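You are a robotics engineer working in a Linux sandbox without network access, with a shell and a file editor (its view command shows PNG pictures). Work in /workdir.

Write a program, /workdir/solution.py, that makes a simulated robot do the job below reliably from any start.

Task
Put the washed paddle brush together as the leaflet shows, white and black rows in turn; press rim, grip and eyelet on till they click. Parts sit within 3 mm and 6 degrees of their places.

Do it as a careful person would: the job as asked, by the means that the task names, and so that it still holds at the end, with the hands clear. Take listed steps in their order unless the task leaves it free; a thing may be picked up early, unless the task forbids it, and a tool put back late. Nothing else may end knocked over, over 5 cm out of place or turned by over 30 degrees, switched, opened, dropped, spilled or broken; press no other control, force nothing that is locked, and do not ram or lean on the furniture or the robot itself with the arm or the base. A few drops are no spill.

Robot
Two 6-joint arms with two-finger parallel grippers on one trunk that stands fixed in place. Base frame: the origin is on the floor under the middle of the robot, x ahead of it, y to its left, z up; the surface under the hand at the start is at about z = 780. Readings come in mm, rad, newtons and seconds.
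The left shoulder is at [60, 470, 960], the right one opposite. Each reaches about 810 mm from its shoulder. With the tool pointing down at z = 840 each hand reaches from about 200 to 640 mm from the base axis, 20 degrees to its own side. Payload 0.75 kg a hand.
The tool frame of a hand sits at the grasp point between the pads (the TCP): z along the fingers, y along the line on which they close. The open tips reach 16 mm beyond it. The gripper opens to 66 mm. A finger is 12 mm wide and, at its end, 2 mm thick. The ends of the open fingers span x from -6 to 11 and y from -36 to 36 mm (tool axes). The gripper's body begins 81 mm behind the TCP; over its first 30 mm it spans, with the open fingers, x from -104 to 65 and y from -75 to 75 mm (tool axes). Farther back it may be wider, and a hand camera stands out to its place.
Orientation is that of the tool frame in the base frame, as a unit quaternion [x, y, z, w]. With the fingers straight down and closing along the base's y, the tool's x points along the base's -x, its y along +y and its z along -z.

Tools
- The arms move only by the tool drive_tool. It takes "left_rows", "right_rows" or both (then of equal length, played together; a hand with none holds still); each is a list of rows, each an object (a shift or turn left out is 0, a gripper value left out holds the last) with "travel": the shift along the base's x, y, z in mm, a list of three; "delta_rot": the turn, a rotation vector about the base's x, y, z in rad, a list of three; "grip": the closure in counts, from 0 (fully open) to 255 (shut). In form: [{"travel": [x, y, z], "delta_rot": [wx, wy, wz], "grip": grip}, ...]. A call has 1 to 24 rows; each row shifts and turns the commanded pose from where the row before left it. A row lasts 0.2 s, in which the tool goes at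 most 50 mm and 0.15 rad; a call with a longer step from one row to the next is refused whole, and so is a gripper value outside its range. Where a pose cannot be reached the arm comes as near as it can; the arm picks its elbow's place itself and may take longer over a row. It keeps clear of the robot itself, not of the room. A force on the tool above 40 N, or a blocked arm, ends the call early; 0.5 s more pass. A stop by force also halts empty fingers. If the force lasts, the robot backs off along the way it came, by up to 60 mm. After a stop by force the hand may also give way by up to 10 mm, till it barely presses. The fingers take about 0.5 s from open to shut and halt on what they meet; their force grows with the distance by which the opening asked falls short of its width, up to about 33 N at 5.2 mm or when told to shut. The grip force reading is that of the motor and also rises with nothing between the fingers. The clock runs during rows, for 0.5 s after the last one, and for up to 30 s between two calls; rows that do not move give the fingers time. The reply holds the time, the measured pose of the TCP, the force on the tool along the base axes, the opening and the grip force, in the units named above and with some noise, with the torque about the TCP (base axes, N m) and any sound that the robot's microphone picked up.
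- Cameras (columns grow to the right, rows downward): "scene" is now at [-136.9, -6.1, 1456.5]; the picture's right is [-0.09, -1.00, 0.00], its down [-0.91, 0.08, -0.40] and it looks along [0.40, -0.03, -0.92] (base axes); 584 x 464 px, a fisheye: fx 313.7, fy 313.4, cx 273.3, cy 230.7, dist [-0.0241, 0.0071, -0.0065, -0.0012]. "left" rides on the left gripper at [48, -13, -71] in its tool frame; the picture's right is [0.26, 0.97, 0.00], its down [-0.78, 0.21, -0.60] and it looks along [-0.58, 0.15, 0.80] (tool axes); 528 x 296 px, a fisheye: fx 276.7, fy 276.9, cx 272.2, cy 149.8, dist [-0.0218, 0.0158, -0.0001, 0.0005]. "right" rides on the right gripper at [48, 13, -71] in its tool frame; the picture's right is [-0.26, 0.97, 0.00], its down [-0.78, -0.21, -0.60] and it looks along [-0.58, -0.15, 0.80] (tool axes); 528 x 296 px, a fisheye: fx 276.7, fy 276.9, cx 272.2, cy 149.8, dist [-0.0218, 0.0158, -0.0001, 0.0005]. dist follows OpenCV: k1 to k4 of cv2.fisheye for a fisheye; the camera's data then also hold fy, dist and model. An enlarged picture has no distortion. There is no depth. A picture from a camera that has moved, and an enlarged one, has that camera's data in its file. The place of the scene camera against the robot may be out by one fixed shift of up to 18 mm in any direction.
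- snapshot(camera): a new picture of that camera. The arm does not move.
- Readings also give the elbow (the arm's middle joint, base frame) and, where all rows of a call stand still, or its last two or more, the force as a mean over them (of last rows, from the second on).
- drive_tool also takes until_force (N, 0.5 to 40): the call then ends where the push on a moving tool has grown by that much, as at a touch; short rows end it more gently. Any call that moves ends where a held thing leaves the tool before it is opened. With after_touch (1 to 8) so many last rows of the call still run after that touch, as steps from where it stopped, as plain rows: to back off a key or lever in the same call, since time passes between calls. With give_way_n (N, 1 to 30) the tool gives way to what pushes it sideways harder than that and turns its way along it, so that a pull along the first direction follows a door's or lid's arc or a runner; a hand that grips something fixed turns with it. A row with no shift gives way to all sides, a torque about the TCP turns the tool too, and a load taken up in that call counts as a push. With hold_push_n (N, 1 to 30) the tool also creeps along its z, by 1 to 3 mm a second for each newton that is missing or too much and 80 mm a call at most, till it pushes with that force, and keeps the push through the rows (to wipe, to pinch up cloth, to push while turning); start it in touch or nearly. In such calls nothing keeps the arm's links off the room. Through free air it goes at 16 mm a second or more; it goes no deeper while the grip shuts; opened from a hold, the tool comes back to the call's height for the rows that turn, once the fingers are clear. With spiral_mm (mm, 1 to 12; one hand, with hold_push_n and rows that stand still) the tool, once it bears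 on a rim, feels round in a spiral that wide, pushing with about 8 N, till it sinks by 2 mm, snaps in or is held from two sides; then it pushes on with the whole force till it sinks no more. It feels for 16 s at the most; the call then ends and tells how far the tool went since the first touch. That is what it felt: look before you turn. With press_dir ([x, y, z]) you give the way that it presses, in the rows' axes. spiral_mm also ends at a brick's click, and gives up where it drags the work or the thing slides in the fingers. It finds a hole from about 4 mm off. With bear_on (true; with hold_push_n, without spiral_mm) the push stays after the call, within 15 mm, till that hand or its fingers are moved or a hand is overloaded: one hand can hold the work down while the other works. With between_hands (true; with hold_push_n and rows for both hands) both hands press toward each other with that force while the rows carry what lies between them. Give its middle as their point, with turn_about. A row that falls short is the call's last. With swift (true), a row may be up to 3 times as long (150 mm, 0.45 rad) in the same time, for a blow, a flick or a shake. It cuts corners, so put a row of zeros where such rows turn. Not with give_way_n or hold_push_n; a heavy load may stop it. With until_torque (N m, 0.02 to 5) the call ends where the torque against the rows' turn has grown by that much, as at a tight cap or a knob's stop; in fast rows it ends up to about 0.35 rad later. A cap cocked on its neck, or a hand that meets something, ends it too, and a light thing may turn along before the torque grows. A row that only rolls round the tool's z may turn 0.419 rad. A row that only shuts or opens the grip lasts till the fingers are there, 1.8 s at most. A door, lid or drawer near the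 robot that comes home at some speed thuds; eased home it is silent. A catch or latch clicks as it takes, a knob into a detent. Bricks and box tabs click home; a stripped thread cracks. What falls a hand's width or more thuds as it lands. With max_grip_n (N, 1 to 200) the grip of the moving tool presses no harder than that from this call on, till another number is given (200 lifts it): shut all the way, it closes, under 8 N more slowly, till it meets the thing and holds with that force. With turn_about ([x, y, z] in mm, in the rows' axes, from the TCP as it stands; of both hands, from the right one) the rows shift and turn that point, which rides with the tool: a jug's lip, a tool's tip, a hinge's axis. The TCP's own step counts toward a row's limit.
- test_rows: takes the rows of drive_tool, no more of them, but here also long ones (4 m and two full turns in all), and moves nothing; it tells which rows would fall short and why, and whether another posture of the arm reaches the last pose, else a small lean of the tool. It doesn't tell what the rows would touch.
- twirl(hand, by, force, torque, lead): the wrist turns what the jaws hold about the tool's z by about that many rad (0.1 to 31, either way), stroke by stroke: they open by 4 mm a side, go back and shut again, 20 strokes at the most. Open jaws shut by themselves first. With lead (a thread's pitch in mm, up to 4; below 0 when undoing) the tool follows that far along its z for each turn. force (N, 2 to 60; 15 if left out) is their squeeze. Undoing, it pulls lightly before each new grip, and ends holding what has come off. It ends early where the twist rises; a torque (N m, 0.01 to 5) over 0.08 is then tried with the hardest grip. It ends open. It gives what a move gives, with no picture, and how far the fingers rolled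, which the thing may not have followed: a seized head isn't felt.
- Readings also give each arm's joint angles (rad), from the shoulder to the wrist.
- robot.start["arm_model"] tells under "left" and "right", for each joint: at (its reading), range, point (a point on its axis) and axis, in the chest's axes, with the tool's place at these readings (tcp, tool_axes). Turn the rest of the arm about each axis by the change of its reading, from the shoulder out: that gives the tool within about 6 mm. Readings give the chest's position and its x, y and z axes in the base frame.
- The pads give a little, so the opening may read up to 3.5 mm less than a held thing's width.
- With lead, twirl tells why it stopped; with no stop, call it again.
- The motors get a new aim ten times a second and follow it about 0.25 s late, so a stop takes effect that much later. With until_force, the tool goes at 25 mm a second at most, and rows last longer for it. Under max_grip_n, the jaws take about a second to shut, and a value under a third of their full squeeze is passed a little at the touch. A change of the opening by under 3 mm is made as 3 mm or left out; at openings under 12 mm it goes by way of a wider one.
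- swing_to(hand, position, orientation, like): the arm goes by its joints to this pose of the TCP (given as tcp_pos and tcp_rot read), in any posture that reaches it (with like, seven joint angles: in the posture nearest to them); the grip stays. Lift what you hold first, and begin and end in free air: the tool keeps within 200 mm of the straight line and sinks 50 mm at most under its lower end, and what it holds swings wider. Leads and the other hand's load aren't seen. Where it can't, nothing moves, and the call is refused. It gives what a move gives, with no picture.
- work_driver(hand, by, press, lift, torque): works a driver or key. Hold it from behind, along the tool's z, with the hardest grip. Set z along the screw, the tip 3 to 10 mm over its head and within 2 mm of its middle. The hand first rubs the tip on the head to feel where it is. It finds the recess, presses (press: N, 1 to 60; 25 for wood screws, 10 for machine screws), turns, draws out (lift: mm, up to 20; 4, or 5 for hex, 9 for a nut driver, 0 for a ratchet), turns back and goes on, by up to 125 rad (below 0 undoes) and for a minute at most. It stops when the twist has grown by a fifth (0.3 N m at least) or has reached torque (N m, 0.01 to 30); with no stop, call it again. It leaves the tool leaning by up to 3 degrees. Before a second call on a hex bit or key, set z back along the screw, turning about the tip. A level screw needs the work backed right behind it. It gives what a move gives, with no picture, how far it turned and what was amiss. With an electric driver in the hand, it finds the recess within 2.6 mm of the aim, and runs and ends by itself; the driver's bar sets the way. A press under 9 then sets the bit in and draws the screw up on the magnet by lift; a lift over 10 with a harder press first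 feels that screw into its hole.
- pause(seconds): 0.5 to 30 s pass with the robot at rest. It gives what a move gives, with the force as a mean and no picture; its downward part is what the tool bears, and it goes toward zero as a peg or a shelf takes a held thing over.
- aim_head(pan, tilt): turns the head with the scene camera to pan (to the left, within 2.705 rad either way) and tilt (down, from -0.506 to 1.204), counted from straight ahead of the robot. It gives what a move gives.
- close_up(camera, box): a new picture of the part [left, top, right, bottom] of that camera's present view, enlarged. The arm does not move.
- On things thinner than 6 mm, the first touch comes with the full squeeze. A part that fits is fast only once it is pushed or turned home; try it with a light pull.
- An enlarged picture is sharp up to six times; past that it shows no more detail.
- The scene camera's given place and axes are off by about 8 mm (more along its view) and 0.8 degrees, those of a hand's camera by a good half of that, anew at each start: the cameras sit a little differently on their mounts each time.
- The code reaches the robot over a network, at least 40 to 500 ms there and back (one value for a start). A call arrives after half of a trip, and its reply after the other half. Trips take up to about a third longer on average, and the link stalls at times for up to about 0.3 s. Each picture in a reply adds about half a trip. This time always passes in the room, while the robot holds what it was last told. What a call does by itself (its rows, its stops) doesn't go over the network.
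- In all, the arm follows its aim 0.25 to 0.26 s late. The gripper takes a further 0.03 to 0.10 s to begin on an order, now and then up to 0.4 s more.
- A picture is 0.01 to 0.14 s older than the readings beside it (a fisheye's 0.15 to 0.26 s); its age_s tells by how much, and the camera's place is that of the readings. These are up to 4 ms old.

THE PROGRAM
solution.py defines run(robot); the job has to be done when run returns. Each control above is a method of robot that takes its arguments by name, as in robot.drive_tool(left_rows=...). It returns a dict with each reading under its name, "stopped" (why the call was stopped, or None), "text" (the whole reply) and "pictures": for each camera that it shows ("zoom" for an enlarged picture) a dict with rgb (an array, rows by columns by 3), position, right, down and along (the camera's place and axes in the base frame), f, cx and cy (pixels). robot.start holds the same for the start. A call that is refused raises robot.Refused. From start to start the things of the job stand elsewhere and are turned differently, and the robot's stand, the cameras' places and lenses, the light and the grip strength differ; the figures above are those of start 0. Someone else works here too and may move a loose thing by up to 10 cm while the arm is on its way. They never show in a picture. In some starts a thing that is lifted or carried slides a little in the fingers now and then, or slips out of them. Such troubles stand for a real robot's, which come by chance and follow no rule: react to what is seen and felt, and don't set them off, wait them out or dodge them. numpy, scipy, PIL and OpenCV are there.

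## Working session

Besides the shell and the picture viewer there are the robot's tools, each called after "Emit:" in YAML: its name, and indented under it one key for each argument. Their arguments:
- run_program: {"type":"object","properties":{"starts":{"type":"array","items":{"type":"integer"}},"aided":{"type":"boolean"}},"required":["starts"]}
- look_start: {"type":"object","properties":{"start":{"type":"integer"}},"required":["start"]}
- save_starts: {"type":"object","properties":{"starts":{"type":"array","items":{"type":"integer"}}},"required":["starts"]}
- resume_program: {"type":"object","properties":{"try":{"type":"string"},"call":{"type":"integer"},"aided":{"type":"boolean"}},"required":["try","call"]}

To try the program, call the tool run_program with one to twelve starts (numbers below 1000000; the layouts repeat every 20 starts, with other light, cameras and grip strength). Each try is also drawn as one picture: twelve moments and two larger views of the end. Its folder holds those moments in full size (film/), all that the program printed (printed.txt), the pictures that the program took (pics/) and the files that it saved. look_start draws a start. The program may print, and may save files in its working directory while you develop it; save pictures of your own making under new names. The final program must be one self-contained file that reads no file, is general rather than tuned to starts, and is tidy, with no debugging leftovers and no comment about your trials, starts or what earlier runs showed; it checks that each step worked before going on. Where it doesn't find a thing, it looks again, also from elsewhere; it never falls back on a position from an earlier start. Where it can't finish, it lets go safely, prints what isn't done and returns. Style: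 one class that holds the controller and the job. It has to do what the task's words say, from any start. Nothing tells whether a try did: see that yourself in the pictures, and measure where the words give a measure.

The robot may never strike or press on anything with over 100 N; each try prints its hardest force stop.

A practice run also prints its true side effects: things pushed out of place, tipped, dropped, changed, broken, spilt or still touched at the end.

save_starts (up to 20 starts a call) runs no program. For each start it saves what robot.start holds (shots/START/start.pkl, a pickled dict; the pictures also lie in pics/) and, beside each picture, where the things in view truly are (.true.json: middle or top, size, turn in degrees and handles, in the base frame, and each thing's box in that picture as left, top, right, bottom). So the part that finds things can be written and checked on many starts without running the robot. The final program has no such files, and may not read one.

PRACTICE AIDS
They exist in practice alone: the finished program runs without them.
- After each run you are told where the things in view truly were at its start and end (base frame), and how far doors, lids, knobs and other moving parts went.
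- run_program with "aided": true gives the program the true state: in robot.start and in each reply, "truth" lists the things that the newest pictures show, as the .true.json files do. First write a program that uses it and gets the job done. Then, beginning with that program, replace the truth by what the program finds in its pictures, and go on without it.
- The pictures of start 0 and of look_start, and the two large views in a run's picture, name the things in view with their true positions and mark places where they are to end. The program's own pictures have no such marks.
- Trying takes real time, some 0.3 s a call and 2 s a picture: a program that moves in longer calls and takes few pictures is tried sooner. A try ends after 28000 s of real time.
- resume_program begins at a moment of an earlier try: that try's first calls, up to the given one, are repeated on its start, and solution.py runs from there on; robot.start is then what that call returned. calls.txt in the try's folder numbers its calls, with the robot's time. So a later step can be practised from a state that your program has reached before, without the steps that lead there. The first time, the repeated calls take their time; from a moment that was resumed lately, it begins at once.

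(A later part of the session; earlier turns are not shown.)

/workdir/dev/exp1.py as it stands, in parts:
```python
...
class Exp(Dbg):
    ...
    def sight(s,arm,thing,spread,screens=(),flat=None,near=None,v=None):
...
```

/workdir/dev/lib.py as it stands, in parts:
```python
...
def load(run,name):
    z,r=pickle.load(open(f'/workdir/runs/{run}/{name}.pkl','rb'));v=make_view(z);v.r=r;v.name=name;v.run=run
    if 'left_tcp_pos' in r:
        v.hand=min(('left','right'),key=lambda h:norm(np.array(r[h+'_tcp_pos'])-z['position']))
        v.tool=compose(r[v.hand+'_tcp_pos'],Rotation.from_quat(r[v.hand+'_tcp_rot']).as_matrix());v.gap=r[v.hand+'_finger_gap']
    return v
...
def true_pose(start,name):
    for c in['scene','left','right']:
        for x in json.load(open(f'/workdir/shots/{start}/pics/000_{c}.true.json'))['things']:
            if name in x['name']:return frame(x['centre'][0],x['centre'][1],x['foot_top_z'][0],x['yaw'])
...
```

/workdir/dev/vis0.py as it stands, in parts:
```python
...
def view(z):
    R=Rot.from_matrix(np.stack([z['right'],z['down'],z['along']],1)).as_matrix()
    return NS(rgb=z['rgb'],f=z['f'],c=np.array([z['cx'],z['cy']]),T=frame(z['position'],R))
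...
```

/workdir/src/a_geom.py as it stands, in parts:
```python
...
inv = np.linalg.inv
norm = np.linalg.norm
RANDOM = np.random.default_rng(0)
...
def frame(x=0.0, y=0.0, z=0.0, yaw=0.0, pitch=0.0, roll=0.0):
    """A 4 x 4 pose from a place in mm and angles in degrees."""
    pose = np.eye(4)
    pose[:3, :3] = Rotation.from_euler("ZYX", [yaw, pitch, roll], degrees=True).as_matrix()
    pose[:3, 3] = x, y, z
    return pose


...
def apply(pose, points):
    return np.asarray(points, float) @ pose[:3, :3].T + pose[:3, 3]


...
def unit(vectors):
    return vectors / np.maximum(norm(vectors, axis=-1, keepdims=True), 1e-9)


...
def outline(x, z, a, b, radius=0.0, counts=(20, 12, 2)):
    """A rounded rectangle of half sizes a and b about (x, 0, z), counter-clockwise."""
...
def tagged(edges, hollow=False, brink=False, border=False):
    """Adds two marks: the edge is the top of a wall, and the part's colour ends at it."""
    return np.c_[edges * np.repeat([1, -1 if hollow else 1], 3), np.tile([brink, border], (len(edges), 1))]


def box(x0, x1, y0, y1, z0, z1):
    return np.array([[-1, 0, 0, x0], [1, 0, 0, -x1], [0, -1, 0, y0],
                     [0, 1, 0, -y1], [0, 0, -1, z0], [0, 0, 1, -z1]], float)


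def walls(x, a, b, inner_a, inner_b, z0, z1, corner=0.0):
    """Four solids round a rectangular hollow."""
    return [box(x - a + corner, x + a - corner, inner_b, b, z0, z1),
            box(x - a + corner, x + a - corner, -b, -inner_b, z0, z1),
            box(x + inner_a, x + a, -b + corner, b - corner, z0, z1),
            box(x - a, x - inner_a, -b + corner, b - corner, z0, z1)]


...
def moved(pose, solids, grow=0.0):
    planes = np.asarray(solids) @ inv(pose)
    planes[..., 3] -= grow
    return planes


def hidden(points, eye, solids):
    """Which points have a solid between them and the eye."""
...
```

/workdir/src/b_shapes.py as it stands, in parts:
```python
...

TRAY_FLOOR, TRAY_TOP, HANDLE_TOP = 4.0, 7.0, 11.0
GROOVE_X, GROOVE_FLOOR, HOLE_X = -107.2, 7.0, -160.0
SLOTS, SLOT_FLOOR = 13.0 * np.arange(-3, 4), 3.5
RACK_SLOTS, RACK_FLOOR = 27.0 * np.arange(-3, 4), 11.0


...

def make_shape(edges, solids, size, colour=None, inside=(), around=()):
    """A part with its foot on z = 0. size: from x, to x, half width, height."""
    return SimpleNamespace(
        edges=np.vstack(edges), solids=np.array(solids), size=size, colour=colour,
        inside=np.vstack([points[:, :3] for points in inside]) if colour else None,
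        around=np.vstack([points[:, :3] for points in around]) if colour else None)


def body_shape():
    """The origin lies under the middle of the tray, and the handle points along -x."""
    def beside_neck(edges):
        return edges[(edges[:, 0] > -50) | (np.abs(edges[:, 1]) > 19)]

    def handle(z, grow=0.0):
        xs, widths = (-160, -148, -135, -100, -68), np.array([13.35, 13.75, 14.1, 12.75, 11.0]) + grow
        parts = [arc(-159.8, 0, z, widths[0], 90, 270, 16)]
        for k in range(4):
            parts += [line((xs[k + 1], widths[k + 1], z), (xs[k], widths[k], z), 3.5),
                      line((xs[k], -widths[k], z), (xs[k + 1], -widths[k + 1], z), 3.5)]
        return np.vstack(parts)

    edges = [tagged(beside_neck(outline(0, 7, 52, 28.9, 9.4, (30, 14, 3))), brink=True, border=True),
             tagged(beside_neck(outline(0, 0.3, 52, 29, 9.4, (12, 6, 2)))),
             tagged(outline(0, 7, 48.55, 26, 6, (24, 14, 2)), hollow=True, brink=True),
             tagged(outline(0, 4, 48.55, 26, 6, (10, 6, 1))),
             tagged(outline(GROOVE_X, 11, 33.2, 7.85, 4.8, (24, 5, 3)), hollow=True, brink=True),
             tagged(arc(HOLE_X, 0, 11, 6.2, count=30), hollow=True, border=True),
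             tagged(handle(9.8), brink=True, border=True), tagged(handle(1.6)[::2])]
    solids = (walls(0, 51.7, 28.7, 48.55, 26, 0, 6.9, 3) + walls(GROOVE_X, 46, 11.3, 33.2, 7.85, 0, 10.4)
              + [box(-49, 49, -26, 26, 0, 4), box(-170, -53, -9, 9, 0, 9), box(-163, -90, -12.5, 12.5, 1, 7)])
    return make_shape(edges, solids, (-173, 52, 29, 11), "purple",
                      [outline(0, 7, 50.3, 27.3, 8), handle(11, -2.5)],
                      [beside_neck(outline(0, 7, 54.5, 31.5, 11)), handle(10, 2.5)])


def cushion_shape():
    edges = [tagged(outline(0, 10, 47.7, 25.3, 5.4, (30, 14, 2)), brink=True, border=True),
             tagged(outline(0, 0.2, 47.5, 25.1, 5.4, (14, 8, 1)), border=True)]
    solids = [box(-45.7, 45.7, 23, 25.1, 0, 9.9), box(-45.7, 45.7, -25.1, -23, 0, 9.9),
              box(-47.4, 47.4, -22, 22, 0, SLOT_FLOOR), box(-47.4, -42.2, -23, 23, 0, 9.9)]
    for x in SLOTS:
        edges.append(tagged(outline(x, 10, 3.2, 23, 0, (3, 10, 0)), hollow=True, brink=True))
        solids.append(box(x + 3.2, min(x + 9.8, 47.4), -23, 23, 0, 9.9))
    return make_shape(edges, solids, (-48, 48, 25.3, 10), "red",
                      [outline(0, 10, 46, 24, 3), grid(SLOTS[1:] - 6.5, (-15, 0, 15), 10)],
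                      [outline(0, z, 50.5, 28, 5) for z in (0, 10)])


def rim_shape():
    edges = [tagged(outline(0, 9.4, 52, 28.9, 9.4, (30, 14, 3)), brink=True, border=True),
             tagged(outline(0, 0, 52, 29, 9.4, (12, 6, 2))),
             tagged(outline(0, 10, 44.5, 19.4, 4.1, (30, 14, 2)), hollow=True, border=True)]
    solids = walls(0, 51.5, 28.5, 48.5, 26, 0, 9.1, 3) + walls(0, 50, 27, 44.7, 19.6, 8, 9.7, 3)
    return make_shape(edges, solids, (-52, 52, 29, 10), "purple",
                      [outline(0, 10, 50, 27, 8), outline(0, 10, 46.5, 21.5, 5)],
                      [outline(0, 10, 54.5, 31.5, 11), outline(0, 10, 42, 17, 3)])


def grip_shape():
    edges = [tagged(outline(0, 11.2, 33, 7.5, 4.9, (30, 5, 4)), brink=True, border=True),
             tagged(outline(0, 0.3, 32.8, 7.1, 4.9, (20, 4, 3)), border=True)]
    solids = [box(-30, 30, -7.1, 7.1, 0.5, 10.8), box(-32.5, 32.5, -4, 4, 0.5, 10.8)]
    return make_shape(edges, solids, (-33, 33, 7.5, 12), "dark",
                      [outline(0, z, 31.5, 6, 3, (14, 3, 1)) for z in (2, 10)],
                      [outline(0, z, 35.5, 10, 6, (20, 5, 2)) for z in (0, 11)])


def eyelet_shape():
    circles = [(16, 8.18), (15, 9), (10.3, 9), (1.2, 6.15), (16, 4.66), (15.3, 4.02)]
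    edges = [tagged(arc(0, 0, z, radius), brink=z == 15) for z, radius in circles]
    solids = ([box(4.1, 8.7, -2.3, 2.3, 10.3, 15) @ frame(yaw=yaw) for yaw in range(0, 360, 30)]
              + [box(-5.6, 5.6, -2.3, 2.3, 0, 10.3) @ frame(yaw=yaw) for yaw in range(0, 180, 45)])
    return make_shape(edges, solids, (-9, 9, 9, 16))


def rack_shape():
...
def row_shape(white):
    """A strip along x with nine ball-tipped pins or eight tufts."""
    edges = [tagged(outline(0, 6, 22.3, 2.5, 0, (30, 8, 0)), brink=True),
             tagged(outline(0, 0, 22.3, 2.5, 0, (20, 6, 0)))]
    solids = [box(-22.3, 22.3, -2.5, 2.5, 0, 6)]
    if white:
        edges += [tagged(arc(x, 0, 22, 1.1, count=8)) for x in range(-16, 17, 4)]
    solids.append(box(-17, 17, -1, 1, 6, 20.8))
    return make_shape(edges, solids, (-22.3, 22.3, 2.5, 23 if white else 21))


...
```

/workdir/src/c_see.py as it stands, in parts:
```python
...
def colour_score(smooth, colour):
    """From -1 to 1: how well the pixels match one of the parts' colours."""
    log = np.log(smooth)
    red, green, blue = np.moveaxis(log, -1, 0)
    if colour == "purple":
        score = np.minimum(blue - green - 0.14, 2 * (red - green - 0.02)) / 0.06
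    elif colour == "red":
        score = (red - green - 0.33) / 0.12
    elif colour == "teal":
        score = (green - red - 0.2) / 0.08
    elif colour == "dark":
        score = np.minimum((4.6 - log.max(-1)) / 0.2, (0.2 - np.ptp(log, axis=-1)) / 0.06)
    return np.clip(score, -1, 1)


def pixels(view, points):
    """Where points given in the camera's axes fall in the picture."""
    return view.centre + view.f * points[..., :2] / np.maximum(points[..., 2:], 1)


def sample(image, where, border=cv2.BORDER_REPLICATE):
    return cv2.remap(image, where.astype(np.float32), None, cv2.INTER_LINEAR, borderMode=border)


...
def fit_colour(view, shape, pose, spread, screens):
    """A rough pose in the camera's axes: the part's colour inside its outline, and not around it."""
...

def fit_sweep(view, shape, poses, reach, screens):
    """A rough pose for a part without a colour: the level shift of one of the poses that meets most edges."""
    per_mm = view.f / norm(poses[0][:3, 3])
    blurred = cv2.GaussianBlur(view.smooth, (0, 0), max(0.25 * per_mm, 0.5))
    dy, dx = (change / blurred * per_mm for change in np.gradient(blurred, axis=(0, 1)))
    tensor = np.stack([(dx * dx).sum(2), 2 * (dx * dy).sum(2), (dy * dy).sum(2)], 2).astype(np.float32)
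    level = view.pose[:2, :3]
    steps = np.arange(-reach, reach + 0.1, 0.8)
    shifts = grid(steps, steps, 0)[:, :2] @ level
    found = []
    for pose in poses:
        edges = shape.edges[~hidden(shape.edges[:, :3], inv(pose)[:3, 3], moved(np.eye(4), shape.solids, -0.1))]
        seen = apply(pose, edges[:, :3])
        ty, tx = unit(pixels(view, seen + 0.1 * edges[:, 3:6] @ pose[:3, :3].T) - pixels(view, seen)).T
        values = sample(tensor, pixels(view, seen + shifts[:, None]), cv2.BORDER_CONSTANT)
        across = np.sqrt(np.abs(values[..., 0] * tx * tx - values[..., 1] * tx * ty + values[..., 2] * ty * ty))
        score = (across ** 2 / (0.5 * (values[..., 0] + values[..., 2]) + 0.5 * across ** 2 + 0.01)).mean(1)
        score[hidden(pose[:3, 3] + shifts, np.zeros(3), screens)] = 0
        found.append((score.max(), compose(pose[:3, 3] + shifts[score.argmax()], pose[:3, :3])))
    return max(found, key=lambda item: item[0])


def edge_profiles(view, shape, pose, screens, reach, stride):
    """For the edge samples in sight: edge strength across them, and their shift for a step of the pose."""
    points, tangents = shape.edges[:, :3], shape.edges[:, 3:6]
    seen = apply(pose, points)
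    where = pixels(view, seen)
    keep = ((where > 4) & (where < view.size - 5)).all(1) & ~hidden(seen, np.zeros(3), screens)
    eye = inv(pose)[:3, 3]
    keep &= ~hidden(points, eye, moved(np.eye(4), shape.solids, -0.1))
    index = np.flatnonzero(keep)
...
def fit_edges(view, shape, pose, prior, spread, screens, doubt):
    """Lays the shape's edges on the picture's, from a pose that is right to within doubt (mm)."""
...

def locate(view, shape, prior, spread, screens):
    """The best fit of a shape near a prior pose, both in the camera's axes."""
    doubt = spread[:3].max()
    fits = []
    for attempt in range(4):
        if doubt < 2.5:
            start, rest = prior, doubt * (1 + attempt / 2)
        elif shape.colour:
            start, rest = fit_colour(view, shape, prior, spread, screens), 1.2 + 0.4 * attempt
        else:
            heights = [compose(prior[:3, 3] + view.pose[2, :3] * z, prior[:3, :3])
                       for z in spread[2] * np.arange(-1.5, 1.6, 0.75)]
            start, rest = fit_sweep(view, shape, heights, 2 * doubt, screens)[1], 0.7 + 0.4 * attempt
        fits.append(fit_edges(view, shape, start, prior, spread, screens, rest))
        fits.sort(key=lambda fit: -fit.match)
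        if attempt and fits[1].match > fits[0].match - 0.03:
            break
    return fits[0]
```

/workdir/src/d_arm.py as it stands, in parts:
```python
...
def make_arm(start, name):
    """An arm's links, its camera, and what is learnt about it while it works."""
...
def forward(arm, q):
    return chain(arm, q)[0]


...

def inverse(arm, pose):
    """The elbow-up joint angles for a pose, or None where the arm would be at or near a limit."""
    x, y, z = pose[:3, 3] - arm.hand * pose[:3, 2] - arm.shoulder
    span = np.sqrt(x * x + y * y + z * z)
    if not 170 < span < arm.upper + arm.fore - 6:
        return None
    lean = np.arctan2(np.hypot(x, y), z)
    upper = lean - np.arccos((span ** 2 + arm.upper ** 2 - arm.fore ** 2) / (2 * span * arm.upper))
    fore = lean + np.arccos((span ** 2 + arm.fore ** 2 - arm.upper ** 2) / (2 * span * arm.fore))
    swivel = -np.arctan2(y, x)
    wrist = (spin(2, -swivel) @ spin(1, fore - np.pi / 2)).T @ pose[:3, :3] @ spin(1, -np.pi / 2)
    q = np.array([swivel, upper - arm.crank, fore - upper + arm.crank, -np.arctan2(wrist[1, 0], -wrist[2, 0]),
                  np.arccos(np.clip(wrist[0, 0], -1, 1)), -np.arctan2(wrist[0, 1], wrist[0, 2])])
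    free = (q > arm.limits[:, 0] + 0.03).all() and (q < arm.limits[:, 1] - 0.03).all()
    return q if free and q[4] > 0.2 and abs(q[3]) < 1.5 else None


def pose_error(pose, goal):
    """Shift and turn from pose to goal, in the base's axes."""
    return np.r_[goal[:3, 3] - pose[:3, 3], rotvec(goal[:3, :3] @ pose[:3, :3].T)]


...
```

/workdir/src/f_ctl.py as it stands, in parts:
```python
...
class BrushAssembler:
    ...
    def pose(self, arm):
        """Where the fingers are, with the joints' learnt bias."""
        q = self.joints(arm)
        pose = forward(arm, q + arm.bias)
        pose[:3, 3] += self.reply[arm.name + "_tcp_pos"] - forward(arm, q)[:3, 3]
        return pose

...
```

View /workdir/v/a.png

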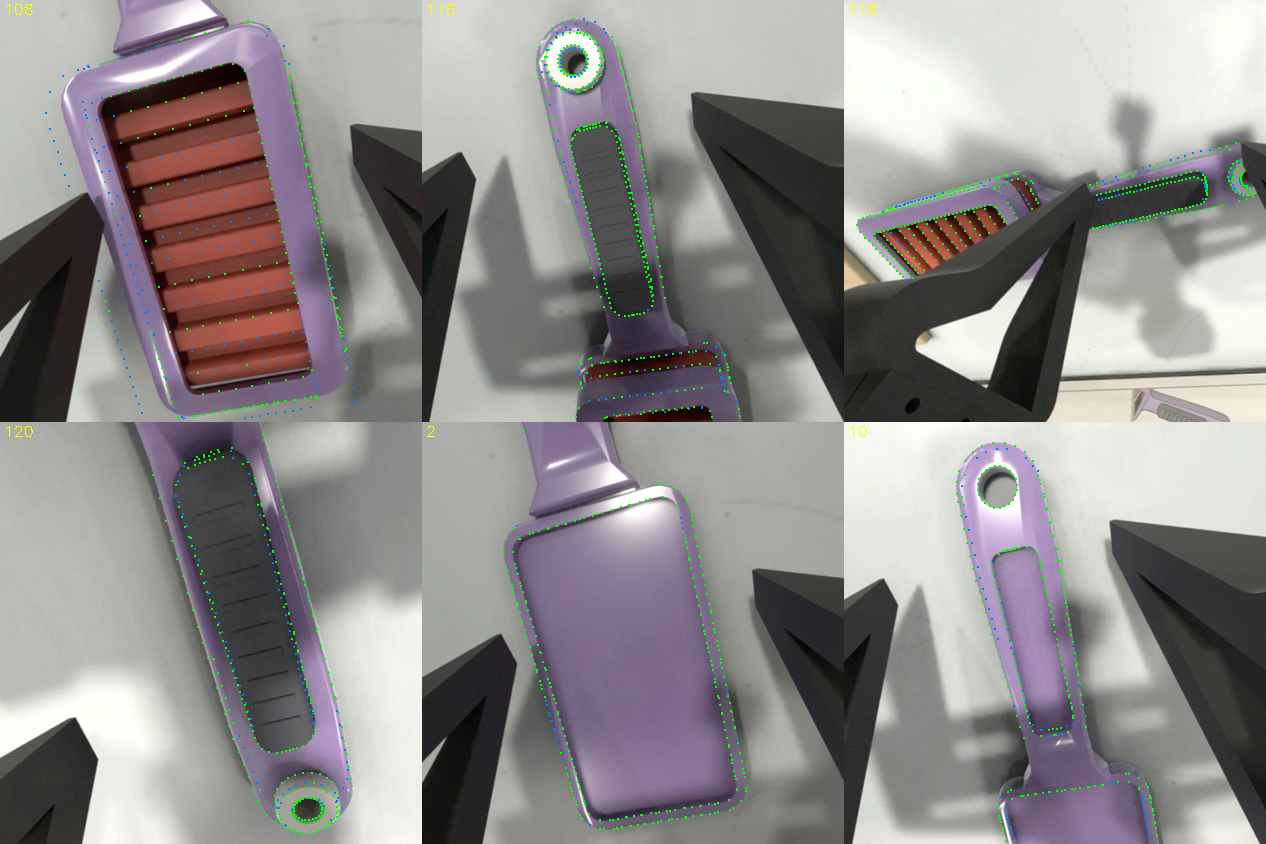

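```bash
cd /workdir; python3 - <<'E'
s=open('src/b_shapes.py').read()
def rep(a,b,cnt=1):
    global s
    assert a in s,a
    s=s.replace(a,b)
rep('''TRAY_FLOOR, TRAY_TOP, HANDLE_TOP = 4.0, 7.0, 11.0
GROOVE_X, GROOVE_FLOOR, HOLE_X = -107.2, 7.0, -160.0
SLOTS, SLOT_FLOOR = 13.0 * np.arange(-3, 4), 3.5
RACK_SLOTS, RACK_FLOOR = 27.0 * np.arange(-3, 4), 11.0
''','''GROOVE_X, HOLE_X = -107.1, -160.0
SLOTS, RACK_SLOTS = 13.0 * np.arange(-3, 4), 27.0 * np.arange(-3, 4)
''')
rep('''def make_shape(edges, solids, size, colour=None, inside=(), around=()):
    """A part with its foot on z = 0. size: from x, to x, half width, height."""
    return SimpleNamespace(
        edges=np.vstack(edges), solids=np.array(solids), size=size, colour=colour,
''','''def make_shape(edges, solids, size, colour=None, inside=(), around=(), rests=(), period=180):
    """A part with its foot on z = 0, which looks the same after a turn by period.

    size: from x, to x, half width, height. rests: the other ways in which it can lie on a table.
    """
    corners = np.array([(x, y, z) for x in size[:2] for y in (-size[2], size[2]) for z in (0, size[3])], float)
    return SimpleNamespace(
        edges=np.vstack(edges), solids=np.array(solids), corners=corners, height=size[3], colour=colour,
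        rests=[np.eye(4), *rests], period=period,
''')
rep('''tagged(beside_neck(outline(0, 7, 52, 28.9, 9.4, (30, 14, 3))), brink=True, border=True),
             tagged(beside_neck(outline(0, 0.3, 52, 29, 9.4, (12, 6, 2)))),
             tagged(outline(0, 7, 48.55, 26, 6, (24, 14, 2)), hollow=True, brink=True),
             tagged(outline(0, 4, 48.55, 26, 6, (10, 6, 1))),''','''tagged(beside_neck(outline(0, 6.9, 52, 28.95, 9.4, (30, 14, 3))), brink=True, border=True),
             tagged(beside_neck(outline(0, 0.5, 52, 29, 9.4, (8, 4, 1)))),
             tagged(outline(0, 6.9, 48.5, 26, 6, (24, 14, 2)), hollow=True, brink=True),''')
rep('walls(0, 51.7, 28.7, 48.55, 26, 0, 6.9, 3)','walls(0, 51.7, 28.7, 48.5, 26, 0, 6.8, 3)')
rep('''[beside_neck(outline(0, 7, 54.5, 31.5, 11)), handle(10, 2.5)])''','''[beside_neck(outline(0, 7, 54.5, 31.5, 11)), handle(10, 2.5)], period=360)''')
rep('outline(0, 10, 47.7, 25.3, 5.4, (30, 14, 2))','outline(0, 9.9, 48, 25.5, 5.5, (30, 14, 2))')
rep('outline(0, 0.2, 47.5, 25.1, 5.4, (14, 8, 1))','outline(0, 0.2, 47.7, 25.3, 5.5, (14, 8, 1))')
rep('''box(-45.7, 45.7, 23, 25.1, 0, 9.9), box(-45.7, 45.7, -25.1, -23, 0, 9.9),
              box(-47.4, 47.4, -22, 22, 0, SLOT_FLOOR), box(-47.4, -42.2, -23, 23, 0, 9.9)]''','''box(-45.7, 45.7, 23.1, 25.2, 0, 9.8), box(-45.7, 45.7, -25.2, -23.1, 0, 9.8),
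              box(-47.6, 47.6, -22, 22, 0, 3.5), box(-47.6, -42.2, -23, 23, 0, 9.8)]''')
rep('outline(x, 10, 3.2, 23, 0, (3, 10, 0))','outline(x, 9.9, 3.15, 23.1, 0, (3, 10, 0))')
rep('box(x + 3.2, min(x + 9.8, 47.4), -23, 23, 0, 9.9)','box(x + 3.2, min(x + 9.8, 47.6), -23, 23, 0, 9.8)')
rep('(-48, 48, 25.3, 10)','(-48, 48, 25.5, 10)')
rep('outline(0, 9.4, 52, 28.9, 9.4, (30, 14, 3))','outline(0, 9.4, 51.75, 28.8, 9.4, (30, 14, 3))')
rep('outline(0, 0, 52, 29, 9.4, (12, 6, 2))','outline(0, 0, 51.8, 28.9, 9.4, (12, 6, 2))')
rep('outline(0, 10, 44.5, 19.4, 4.1','outline(0, 10, 44.25, 19.35, 4.1')
rep('walls(0, 51.5, 28.5, 48.5, 26, 0, 9.1, 3)','walls(0, 51.3, 28.4, 48.5, 26, 0, 9.1, 3)')
rep('outline(0, 11.2, 33, 7.5, 4.9','outline(0, 10.9, 32.9, 7.4, 4.9')
rep('box(-30, 30, -7.1, 7.1, 0.5, 10.8), box(-32.5, 32.5, -4, 4, 0.5, 10.8)','box(-30, 30, -7.1, 7.1, 0.5, 10.6), box(-32.5, 32.5, -4, 4, 0.5, 10.6)')
rep('[(16, 8.18), (15, 9), (10.3, 9), (1.2, 6.15), (16, 4.66), (15.3, 4.02)]','[(15.5, 7.95), (14.6, 8.75), (10, 8.75), (1.2, 5.98), (15.5, 4.53), (14.9, 3.9)]')
rep('brink=z == 15)','brink=z == 14.6)')
rep('box(4.1, 8.7, -2.3, 2.3, 10.3, 15)','box(4, 8.4, -2.2, 2.2, 10, 14.6)')
rep('box(-5.6, 5.6, -2.3, 2.3, 0, 10.3)','box(-5.4, 5.4, -2.2, 2.2, 0, 10)')
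rep('return make_shape(edges, solids, (-9, 9, 9, 16))','''return make_shape(edges, solids, (-8.75, 8.75, 8.75, 15.5), period=0,
                      rests=[frame(-7, 0, 5.4, pitch=73), frame(0, 0, 15.5, pitch=180)])''')
rep('''return make_shape(edges, solids, (-22.3, 22.3, 2.5, 23 if white else 21))''','''return make_shape(edges, solids, (-22.3, 22.3, 2.5, 23 if white else 21), rests=[frame(0, 10, 2.5, roll=90)])''')
s+='''

def joined(brush, shape, seat, outlined):
    """The brush's shape with one more part in its seat. Only a part that fits snugly lends its edges."""
    edges = [brush.edges]
    if outlined:
        edges.append(np.c_[apply(seat, shape.edges[:, :3]), shape.edges[:, 3:6] @ seat[:3, :3].T,
                           shape.edges[:, 6], np.zeros(len(shape.edges))])
    edges, solids = np.vstack(edges), np.vstack([brush.solids, moved(seat, shape.solids)])
    return SimpleNamespace(**{**vars(brush), "edges": edges, "solids": solids, "colour": "purple or red"})
'''
open('src/b_shapes.py','w').write(s)

s=open('src/c_see.py').read()
rep('''    log = np.log(smooth)
    red, green''','''    if " or " in colour:
        return np.maximum(*(colour_score(smooth, one) for one in colour.split(" or ")))
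    log = np.log(smooth)
    red, green''')
a=s.index('def fit_sweep');b=s.index('def edge_profiles')
s=s[:a]+s[b:]
a=s.index('def locate')
s=s[:a]+'''def locate(view, shape, prior, spread, screens):
    """The best fit of a shape near a prior pose, both in the camera's axes."""
    doubt = spread[:2].max()
    fits = []
    for attempt in range(4):
        if doubt < 2.5 or not shape.colour:
            start, rest = prior, doubt * (1 + attempt / 2)
        else:
            start, rest = fit_colour(view, shape, prior, spread, screens), 1.2 + 0.4 * attempt
        fits.append(fit_edges(view, shape, start, prior, spread, screens, rest))
        fits.sort(key=lambda fit: -fit.match)
        if attempt and fits[1].match > fits[0].match - 0.03:
            break
    return fits[0]


def top_view(view, image, centre, reach, step):
    """The picture laid onto a level square, its rows along x and its columns along y, and which part it covers."""
    steps = np.arange(-reach, reach + step / 2, step)
    points = np.stack(np.broadcast_arrays(steps[:, None], steps, 0.0), 2) + centre
    where = pixels(view, apply(inv(view.pose), points))
    blur = 0.4 * step * view.f / norm(centre - view.pose[:3, 3])
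    return sample(cv2.GaussianBlur(image, (0, 0), blur), where), ((where > 1) & (where < view.size - 2)).all(2)


def edge_field(image, step):
    """The strength of edges from 0 to 1, times the cosine and the sine of twice their direction."""
    dx, dy = np.gradient(np.log(image), step, axis=(0, 1))
    energy = (dx * dx + dy * dy).sum(2, keepdims=True)
    return np.stack([(dx * dx - dy * dy).sum(2), (2 * dx * dy).sum(2)], 2) / (energy + 0.06 ** 2)


def stencil(shape, pose, sight, half, step):
    """How a shape at the origin shows in a top view's edge field and colour score, when seen along sight."""
    def flat(points):
        return (points - points[:, 2:] * sight / sight[2])[:, :2] / step

    def stamp(points, values, channel):
        rows, columns = (np.rint(flat(apply(pose, points))).astype(int) + half).clip(0, 2 * half).T
        np.add.at(image, (rows, columns, channel), values / len(points))

    image = np.zeros((2 * half + 1, 2 * half + 1, 3), np.float32)
    eye = apply(inv(pose), -sight)
    edges = shape.edges[~hidden(shape.edges[:, :3], eye, moved(np.eye(4), shape.solids, -0.1))]
    tx, ty = unit(flat(edges[:, 3:6] @ pose[:3, :3].T)).T
    stamp(edges[:, :3], ty * ty - tx * tx, 0)
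    stamp(edges[:, :3], -2 * tx * ty, 1)
    if shape.colour:
        stamp(shape.inside, 0.5, 2)
        stamp(shape.around[~hidden(shape.around, eye, moved(np.eye(4), shape.solids, 1.0))], -0.5, 2)
    return image


def candidates(view, shape, centre, reach, rests):
    """Scores and poses in the base frame at which a shape may lie on the level of a point, within reach of it."""
    middle = shape.corners.mean(0)
    radius = norm(shape.corners - middle, axis=1).max()
    step = np.clip(radius / 28, 0.7, 2.5)
    half, lift = int((radius + 12) / step), np.array([0, 0, 6.0])
    image, seen = top_view(view, view.smooth, centre + lift, (half + round(reach / step)) * step, step)
    colour = colour_score(image, shape.colour) + 1 if shape.colour else np.zeros(seen.shape)
    field = cv2.GaussianBlur((np.dstack([edge_field(image, step), colour]) * seen[..., None]).astype("f4"), (0, 0), 0.8)
    poses = []
    for rest in rests:
        period = 360 if abs(rest[2, 2]) < 0.9 else shape.period
        yaws = np.arange(0, period, np.degrees(3 * step / radius)) if period else [0]
        poses += [frame(yaw=yaw) @ frame(*-apply(rest, middle)[:2]) @ rest for yaw in yaws]
    scores = np.array([cv2.matchTemplate(field, stencil(shape, frame(*-lift) @ pose, centre - view.pose[:3, 3], half, step),
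                                         cv2.TM_CCORR) for pose in poses])
    best, found = scores.max(0), []
    for _ in range(4):
        row, column = np.unravel_index(best.argmax(), best.shape)
        shift = (np.array([row, column]) - len(best) // 2) * step
        found.append((best[row, column], frame(*centre + np.r_[shift, 0]) @ poses[scores[:, row, column].argmax()]))
        cv2.circle(best, (int(column), int(row)), int(10 / step), -1, -1)
    return found
'''
open('src/c_see.py','w').write(s)

s=open('src/d_arm.py').read()
a=s.index('def inverse');b=s.index('def pose_error')
s=s[:a]+'''def postures(arm, poses):
    """For any array of poses the elbow-up joint angles, the arm's stretch, and whether it is clear of its limits."""
    tool_x, tool_y, tool_z, place = np.moveaxis(poses[..., :3, :], (-1, -2), (0, 1))
    x, y, z = (place[k] - arm.hand * tool_z[k] - arm.shoulder[k] for k in range(3))
    stretch = np.sqrt(x * x + y * y + z * z)
    span = stretch.clip(170, arm.upper + arm.fore - 5)
    lean, swivel = np.arctan2(np.hypot(x, y), z), np.arctan2(y, x)
    upper = lean - np.arccos((span ** 2 + arm.upper ** 2 - arm.fore ** 2) / (2 * span * arm.upper))
    fore = lean + np.arccos((span ** 2 + arm.fore ** 2 - arm.upper ** 2) / (2 * span * arm.fore))
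    cos, sin = np.cos(swivel), np.sin(swivel)

    def along(axis):
        return np.sin(fore) * (cos * axis[0] + sin * axis[1]) + np.cos(fore) * axis[2]

    below = np.cos(fore) * (cos * tool_z[0] + sin * tool_z[1]) - np.sin(fore) * tool_z[2]
    q = np.stack([-swivel, upper - arm.crank, fore - upper + arm.crank,
                  np.arctan2(sin * tool_z[0] - cos * tool_z[1], below), np.arccos(along(tool_z).clip(-1, 1)),
                  np.arctan2(-along(tool_y), -along(tool_x))], -1)
    free = ((q > arm.limits[:, 0] + 0.03) & (q < arm.limits[:, 1] - 0.03)).all(-1)
    return q, stretch, free & (span == stretch) & (q[..., 4] > 0.2) & (np.abs(q[..., 3]) < 1.5)


def inverse(arm, pose):
    q, _, free = postures(arm, pose)
    return q if free else None


def strain(arm, poses):
    """The cost of working at poses: it grows towards the arm's limits, and is infinite close to them."""
    q, stretch, free = postures(arm, poses)
    margin = np.minimum(q - arm.limits[:, 0], arm.limits[:, 1] - q).min(-1)
    cost = (np.maximum(stretch - 500, 0) / 55) ** 3 * 0.6 + 8 * np.maximum(0.35 - margin, 0)
    return np.where(free & (stretch < 592) & (margin > 0.12), cost, np.inf)


'''+s[b:]
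open('src/d_arm.py','w').write(s)
E
cat > dev/t3.py <<'E'
from lib import *
st=pickle.load(open('shots/3/start.pkl','rb'))
for n in('left','right'):
    a=make_arm(st,n);e=0;c=0
    for k in range(300):
        q=RANDOM.uniform([-1.5,0,0,-1.2,.3,-3],[1.5,1,1.5,1.2,1.8,3]);r=inverse(a,forward(a,q))
        if r is not None:e=max(e,abs(r-q).max());c+=1
    print(c,e,a.limits.T)
for run,start in(('007_start3',3),('007_start16',16),('007_start6',6)):
    V=[load(run,'sc%d'%k) for k in range(6)]
    for name,sh,loc in(('brush body',body_shape(),frame(60.5)),('cushion',cushion_shape(),frame()),('brush rim',rim_shape(),frame()),('handle grip',grip_shape(),frame()),('drying rack',rack_shape(),frame()),('eyelet',eyelet_shape(),frame())):
        t=time.time();C=[]
        for v in V:
            d=v.pose[:3,2];c=v.pose[:3,3]+d*(782-v.pose[2,3])/d[2]
            C+=[(s,T,v) for s,T in candidates(v,sh,c,200,sh.rests[:2])]
        C.sort(key=lambda c:-c[0]);G=true_pose(start,name)@loc;out=[];t=time.time()-t
        for s,T,v in C[:5]:
            f=locate(v,sh,inv(v.pose)@T,np.array([2,2,4,.06,.06,.05]),np.zeros((0,6,4)));out.append('%.2f/%.2f/%.1f %d'%(s,f.match,f.share,norm((T-G)[:2,3])))
        print(start,name[-6:],'%.1fs'%t,' | '.join(out))
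E
python3 dev/t3.py
```

```text
214 4.440892098500626e-15 [[-3.05 -1.82  0.03 -3.05 -1.83 -3.05]
 [ 3.05  1.22  3.11  3.05  2.2   3.05]]
210 8.604228440844963e-15 [[-3.05 -1.82  0.03 -3.05 -1.83 -3.05]
 [ 3.05  1.22  3.11  3.05  2.2   3.05]]
3 h body 8.2s 0.91/0.74/0.9 24 | 0.89/0.77/0.9 24 | 0.75/0.70/0.9 16 | 0.75/0.69/0.9 34 | 0.74/0.64/0.9 16
3 ushion 2.7s 1.33/0.89/0.9 24 | 0.97/0.80/0.9 14 | 0.85/0.68/0.9 37 | 0.81/0.57/0.9 12 | 0.29/0.44/0.9 365
3 sh rim 2.1s 1.32/0.88/0.9 29 | 1.32/0.85/0.9 29 | 0.76/0.77/0.9 35 | 0.76/0.79/0.9 35 | 0.73/0.71/0.9 26
3 e grip 5.2s 0.90/0.70/0.8 538 | 0.84/0.66/0.8 519 | 0.81/0.76/0.8 530 | 0.71/0.52/0.8 444 | 0.70/0.52/0.8 444
3 g rack 3.8s 0.32/0.37/0.9 259 | 0.31/0.30/0.7 107 | 0.30/0.45/0.8 345 | 0.28/0.38/0.9 292 | 0.28/0.38/0.9 325
3 eyelet 22.0s 0.78/0.74/0.9 133 | 0.78/0.74/0.9 133 | 0.77/0.76/0.9 118 | 0.77/0.74/0.9 120 | 0.75/0.83/0.8 26
16 h body 6.3s 1.08/0.79/0.9 19 | 1.08/0.76/0.9 19 | 0.80/0.68/0.9 23 | 0.80/0.76/0.9 23 | 0.73/0.40/0.9 30
16 ushion 2.0s 1.28/0.91/0.9 23 | 1.15/0.90/0.8 21 | 1.00/0.79/0.9 19 | 0.93/0.65/0.8 18 | 0.87/0.59/0.9 23
16 sh rim 1.6s 1.33/0.84/0.9 25 | 1.33/0.86/0.9 25 | 0.76/0.89/0.9 28 | 0.75/0.88/0.9 28 | 0.74/0.74/0.9 27
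16 e grip 3.3s 0.89/0.64/0.8 441 | 0.85/0.64/0.8 430 | 0.82/0.48/0.8 272 | 0.74/0.47/0.6 271 | 0.74/0.52/0.8 401
16 g rack 2.5s 0.49/0.46/0.8 99 | 0.37/0.42/0.8 99 | 0.33/0.37/0.7 124 | 0.32/0.41/0.9 297 | 0.30/0.43/0.9 387
16 eyelet 18.0s 0.71/0.60/0.9 414 | 0.70/0.71/0.9 414 | 0.69/0.66/0.9 441 | 0.66/0.82/0.8 426 | 0.64/0.75/0.9 419
6 h body 5.5s 1.04/0.75/0.9 19 | 1.02/0.82/0.9 19 | 0.75/0.72/0.9 14 | 0.74/0.73/0.9 14 | 0.71/0.74/0.9 23
6 ushion 1.8s 1.28/0.92/0.9 20 | 0.91/0.58/0.9 27 | 0.82/0.60/0.9 19 | 0.81/0.90/0.5 20 | 0.77/0.73/0.9 11
6 sh rim 1.6s 1.30/0.92/0.9 23 | 1.30/0.90/0.9 21 | 0.74/0.75/0.9 28 | 0.72/0.90/0.9 27 | 0.70/0.70/0.9 19
6 e grip 3.4s 1.45/0.94/0.8 20 | 1.41/0.93/0.8 20 | 1.38/0.94/0.8 20 | 1.37/0.94/0.8 20 | 1.16/0.78/0.8 10
6 g rack 2.5s 0.46/0.50/0.8 99 | 0.43/0.44/0.7 122 | 0.35/0.38/0.7 111 | 0.33/0.35/0.9 234 | 0.31/0.39/0.6 142
6 eyelet 15.3s 0.77/0.55/0.9 130 | 0.77/0.50/0.9 130 | 0.75/0.52/0.9 141 | 0.74/0.68/0.9 120 | 0.73/0.70/0.7 152
```

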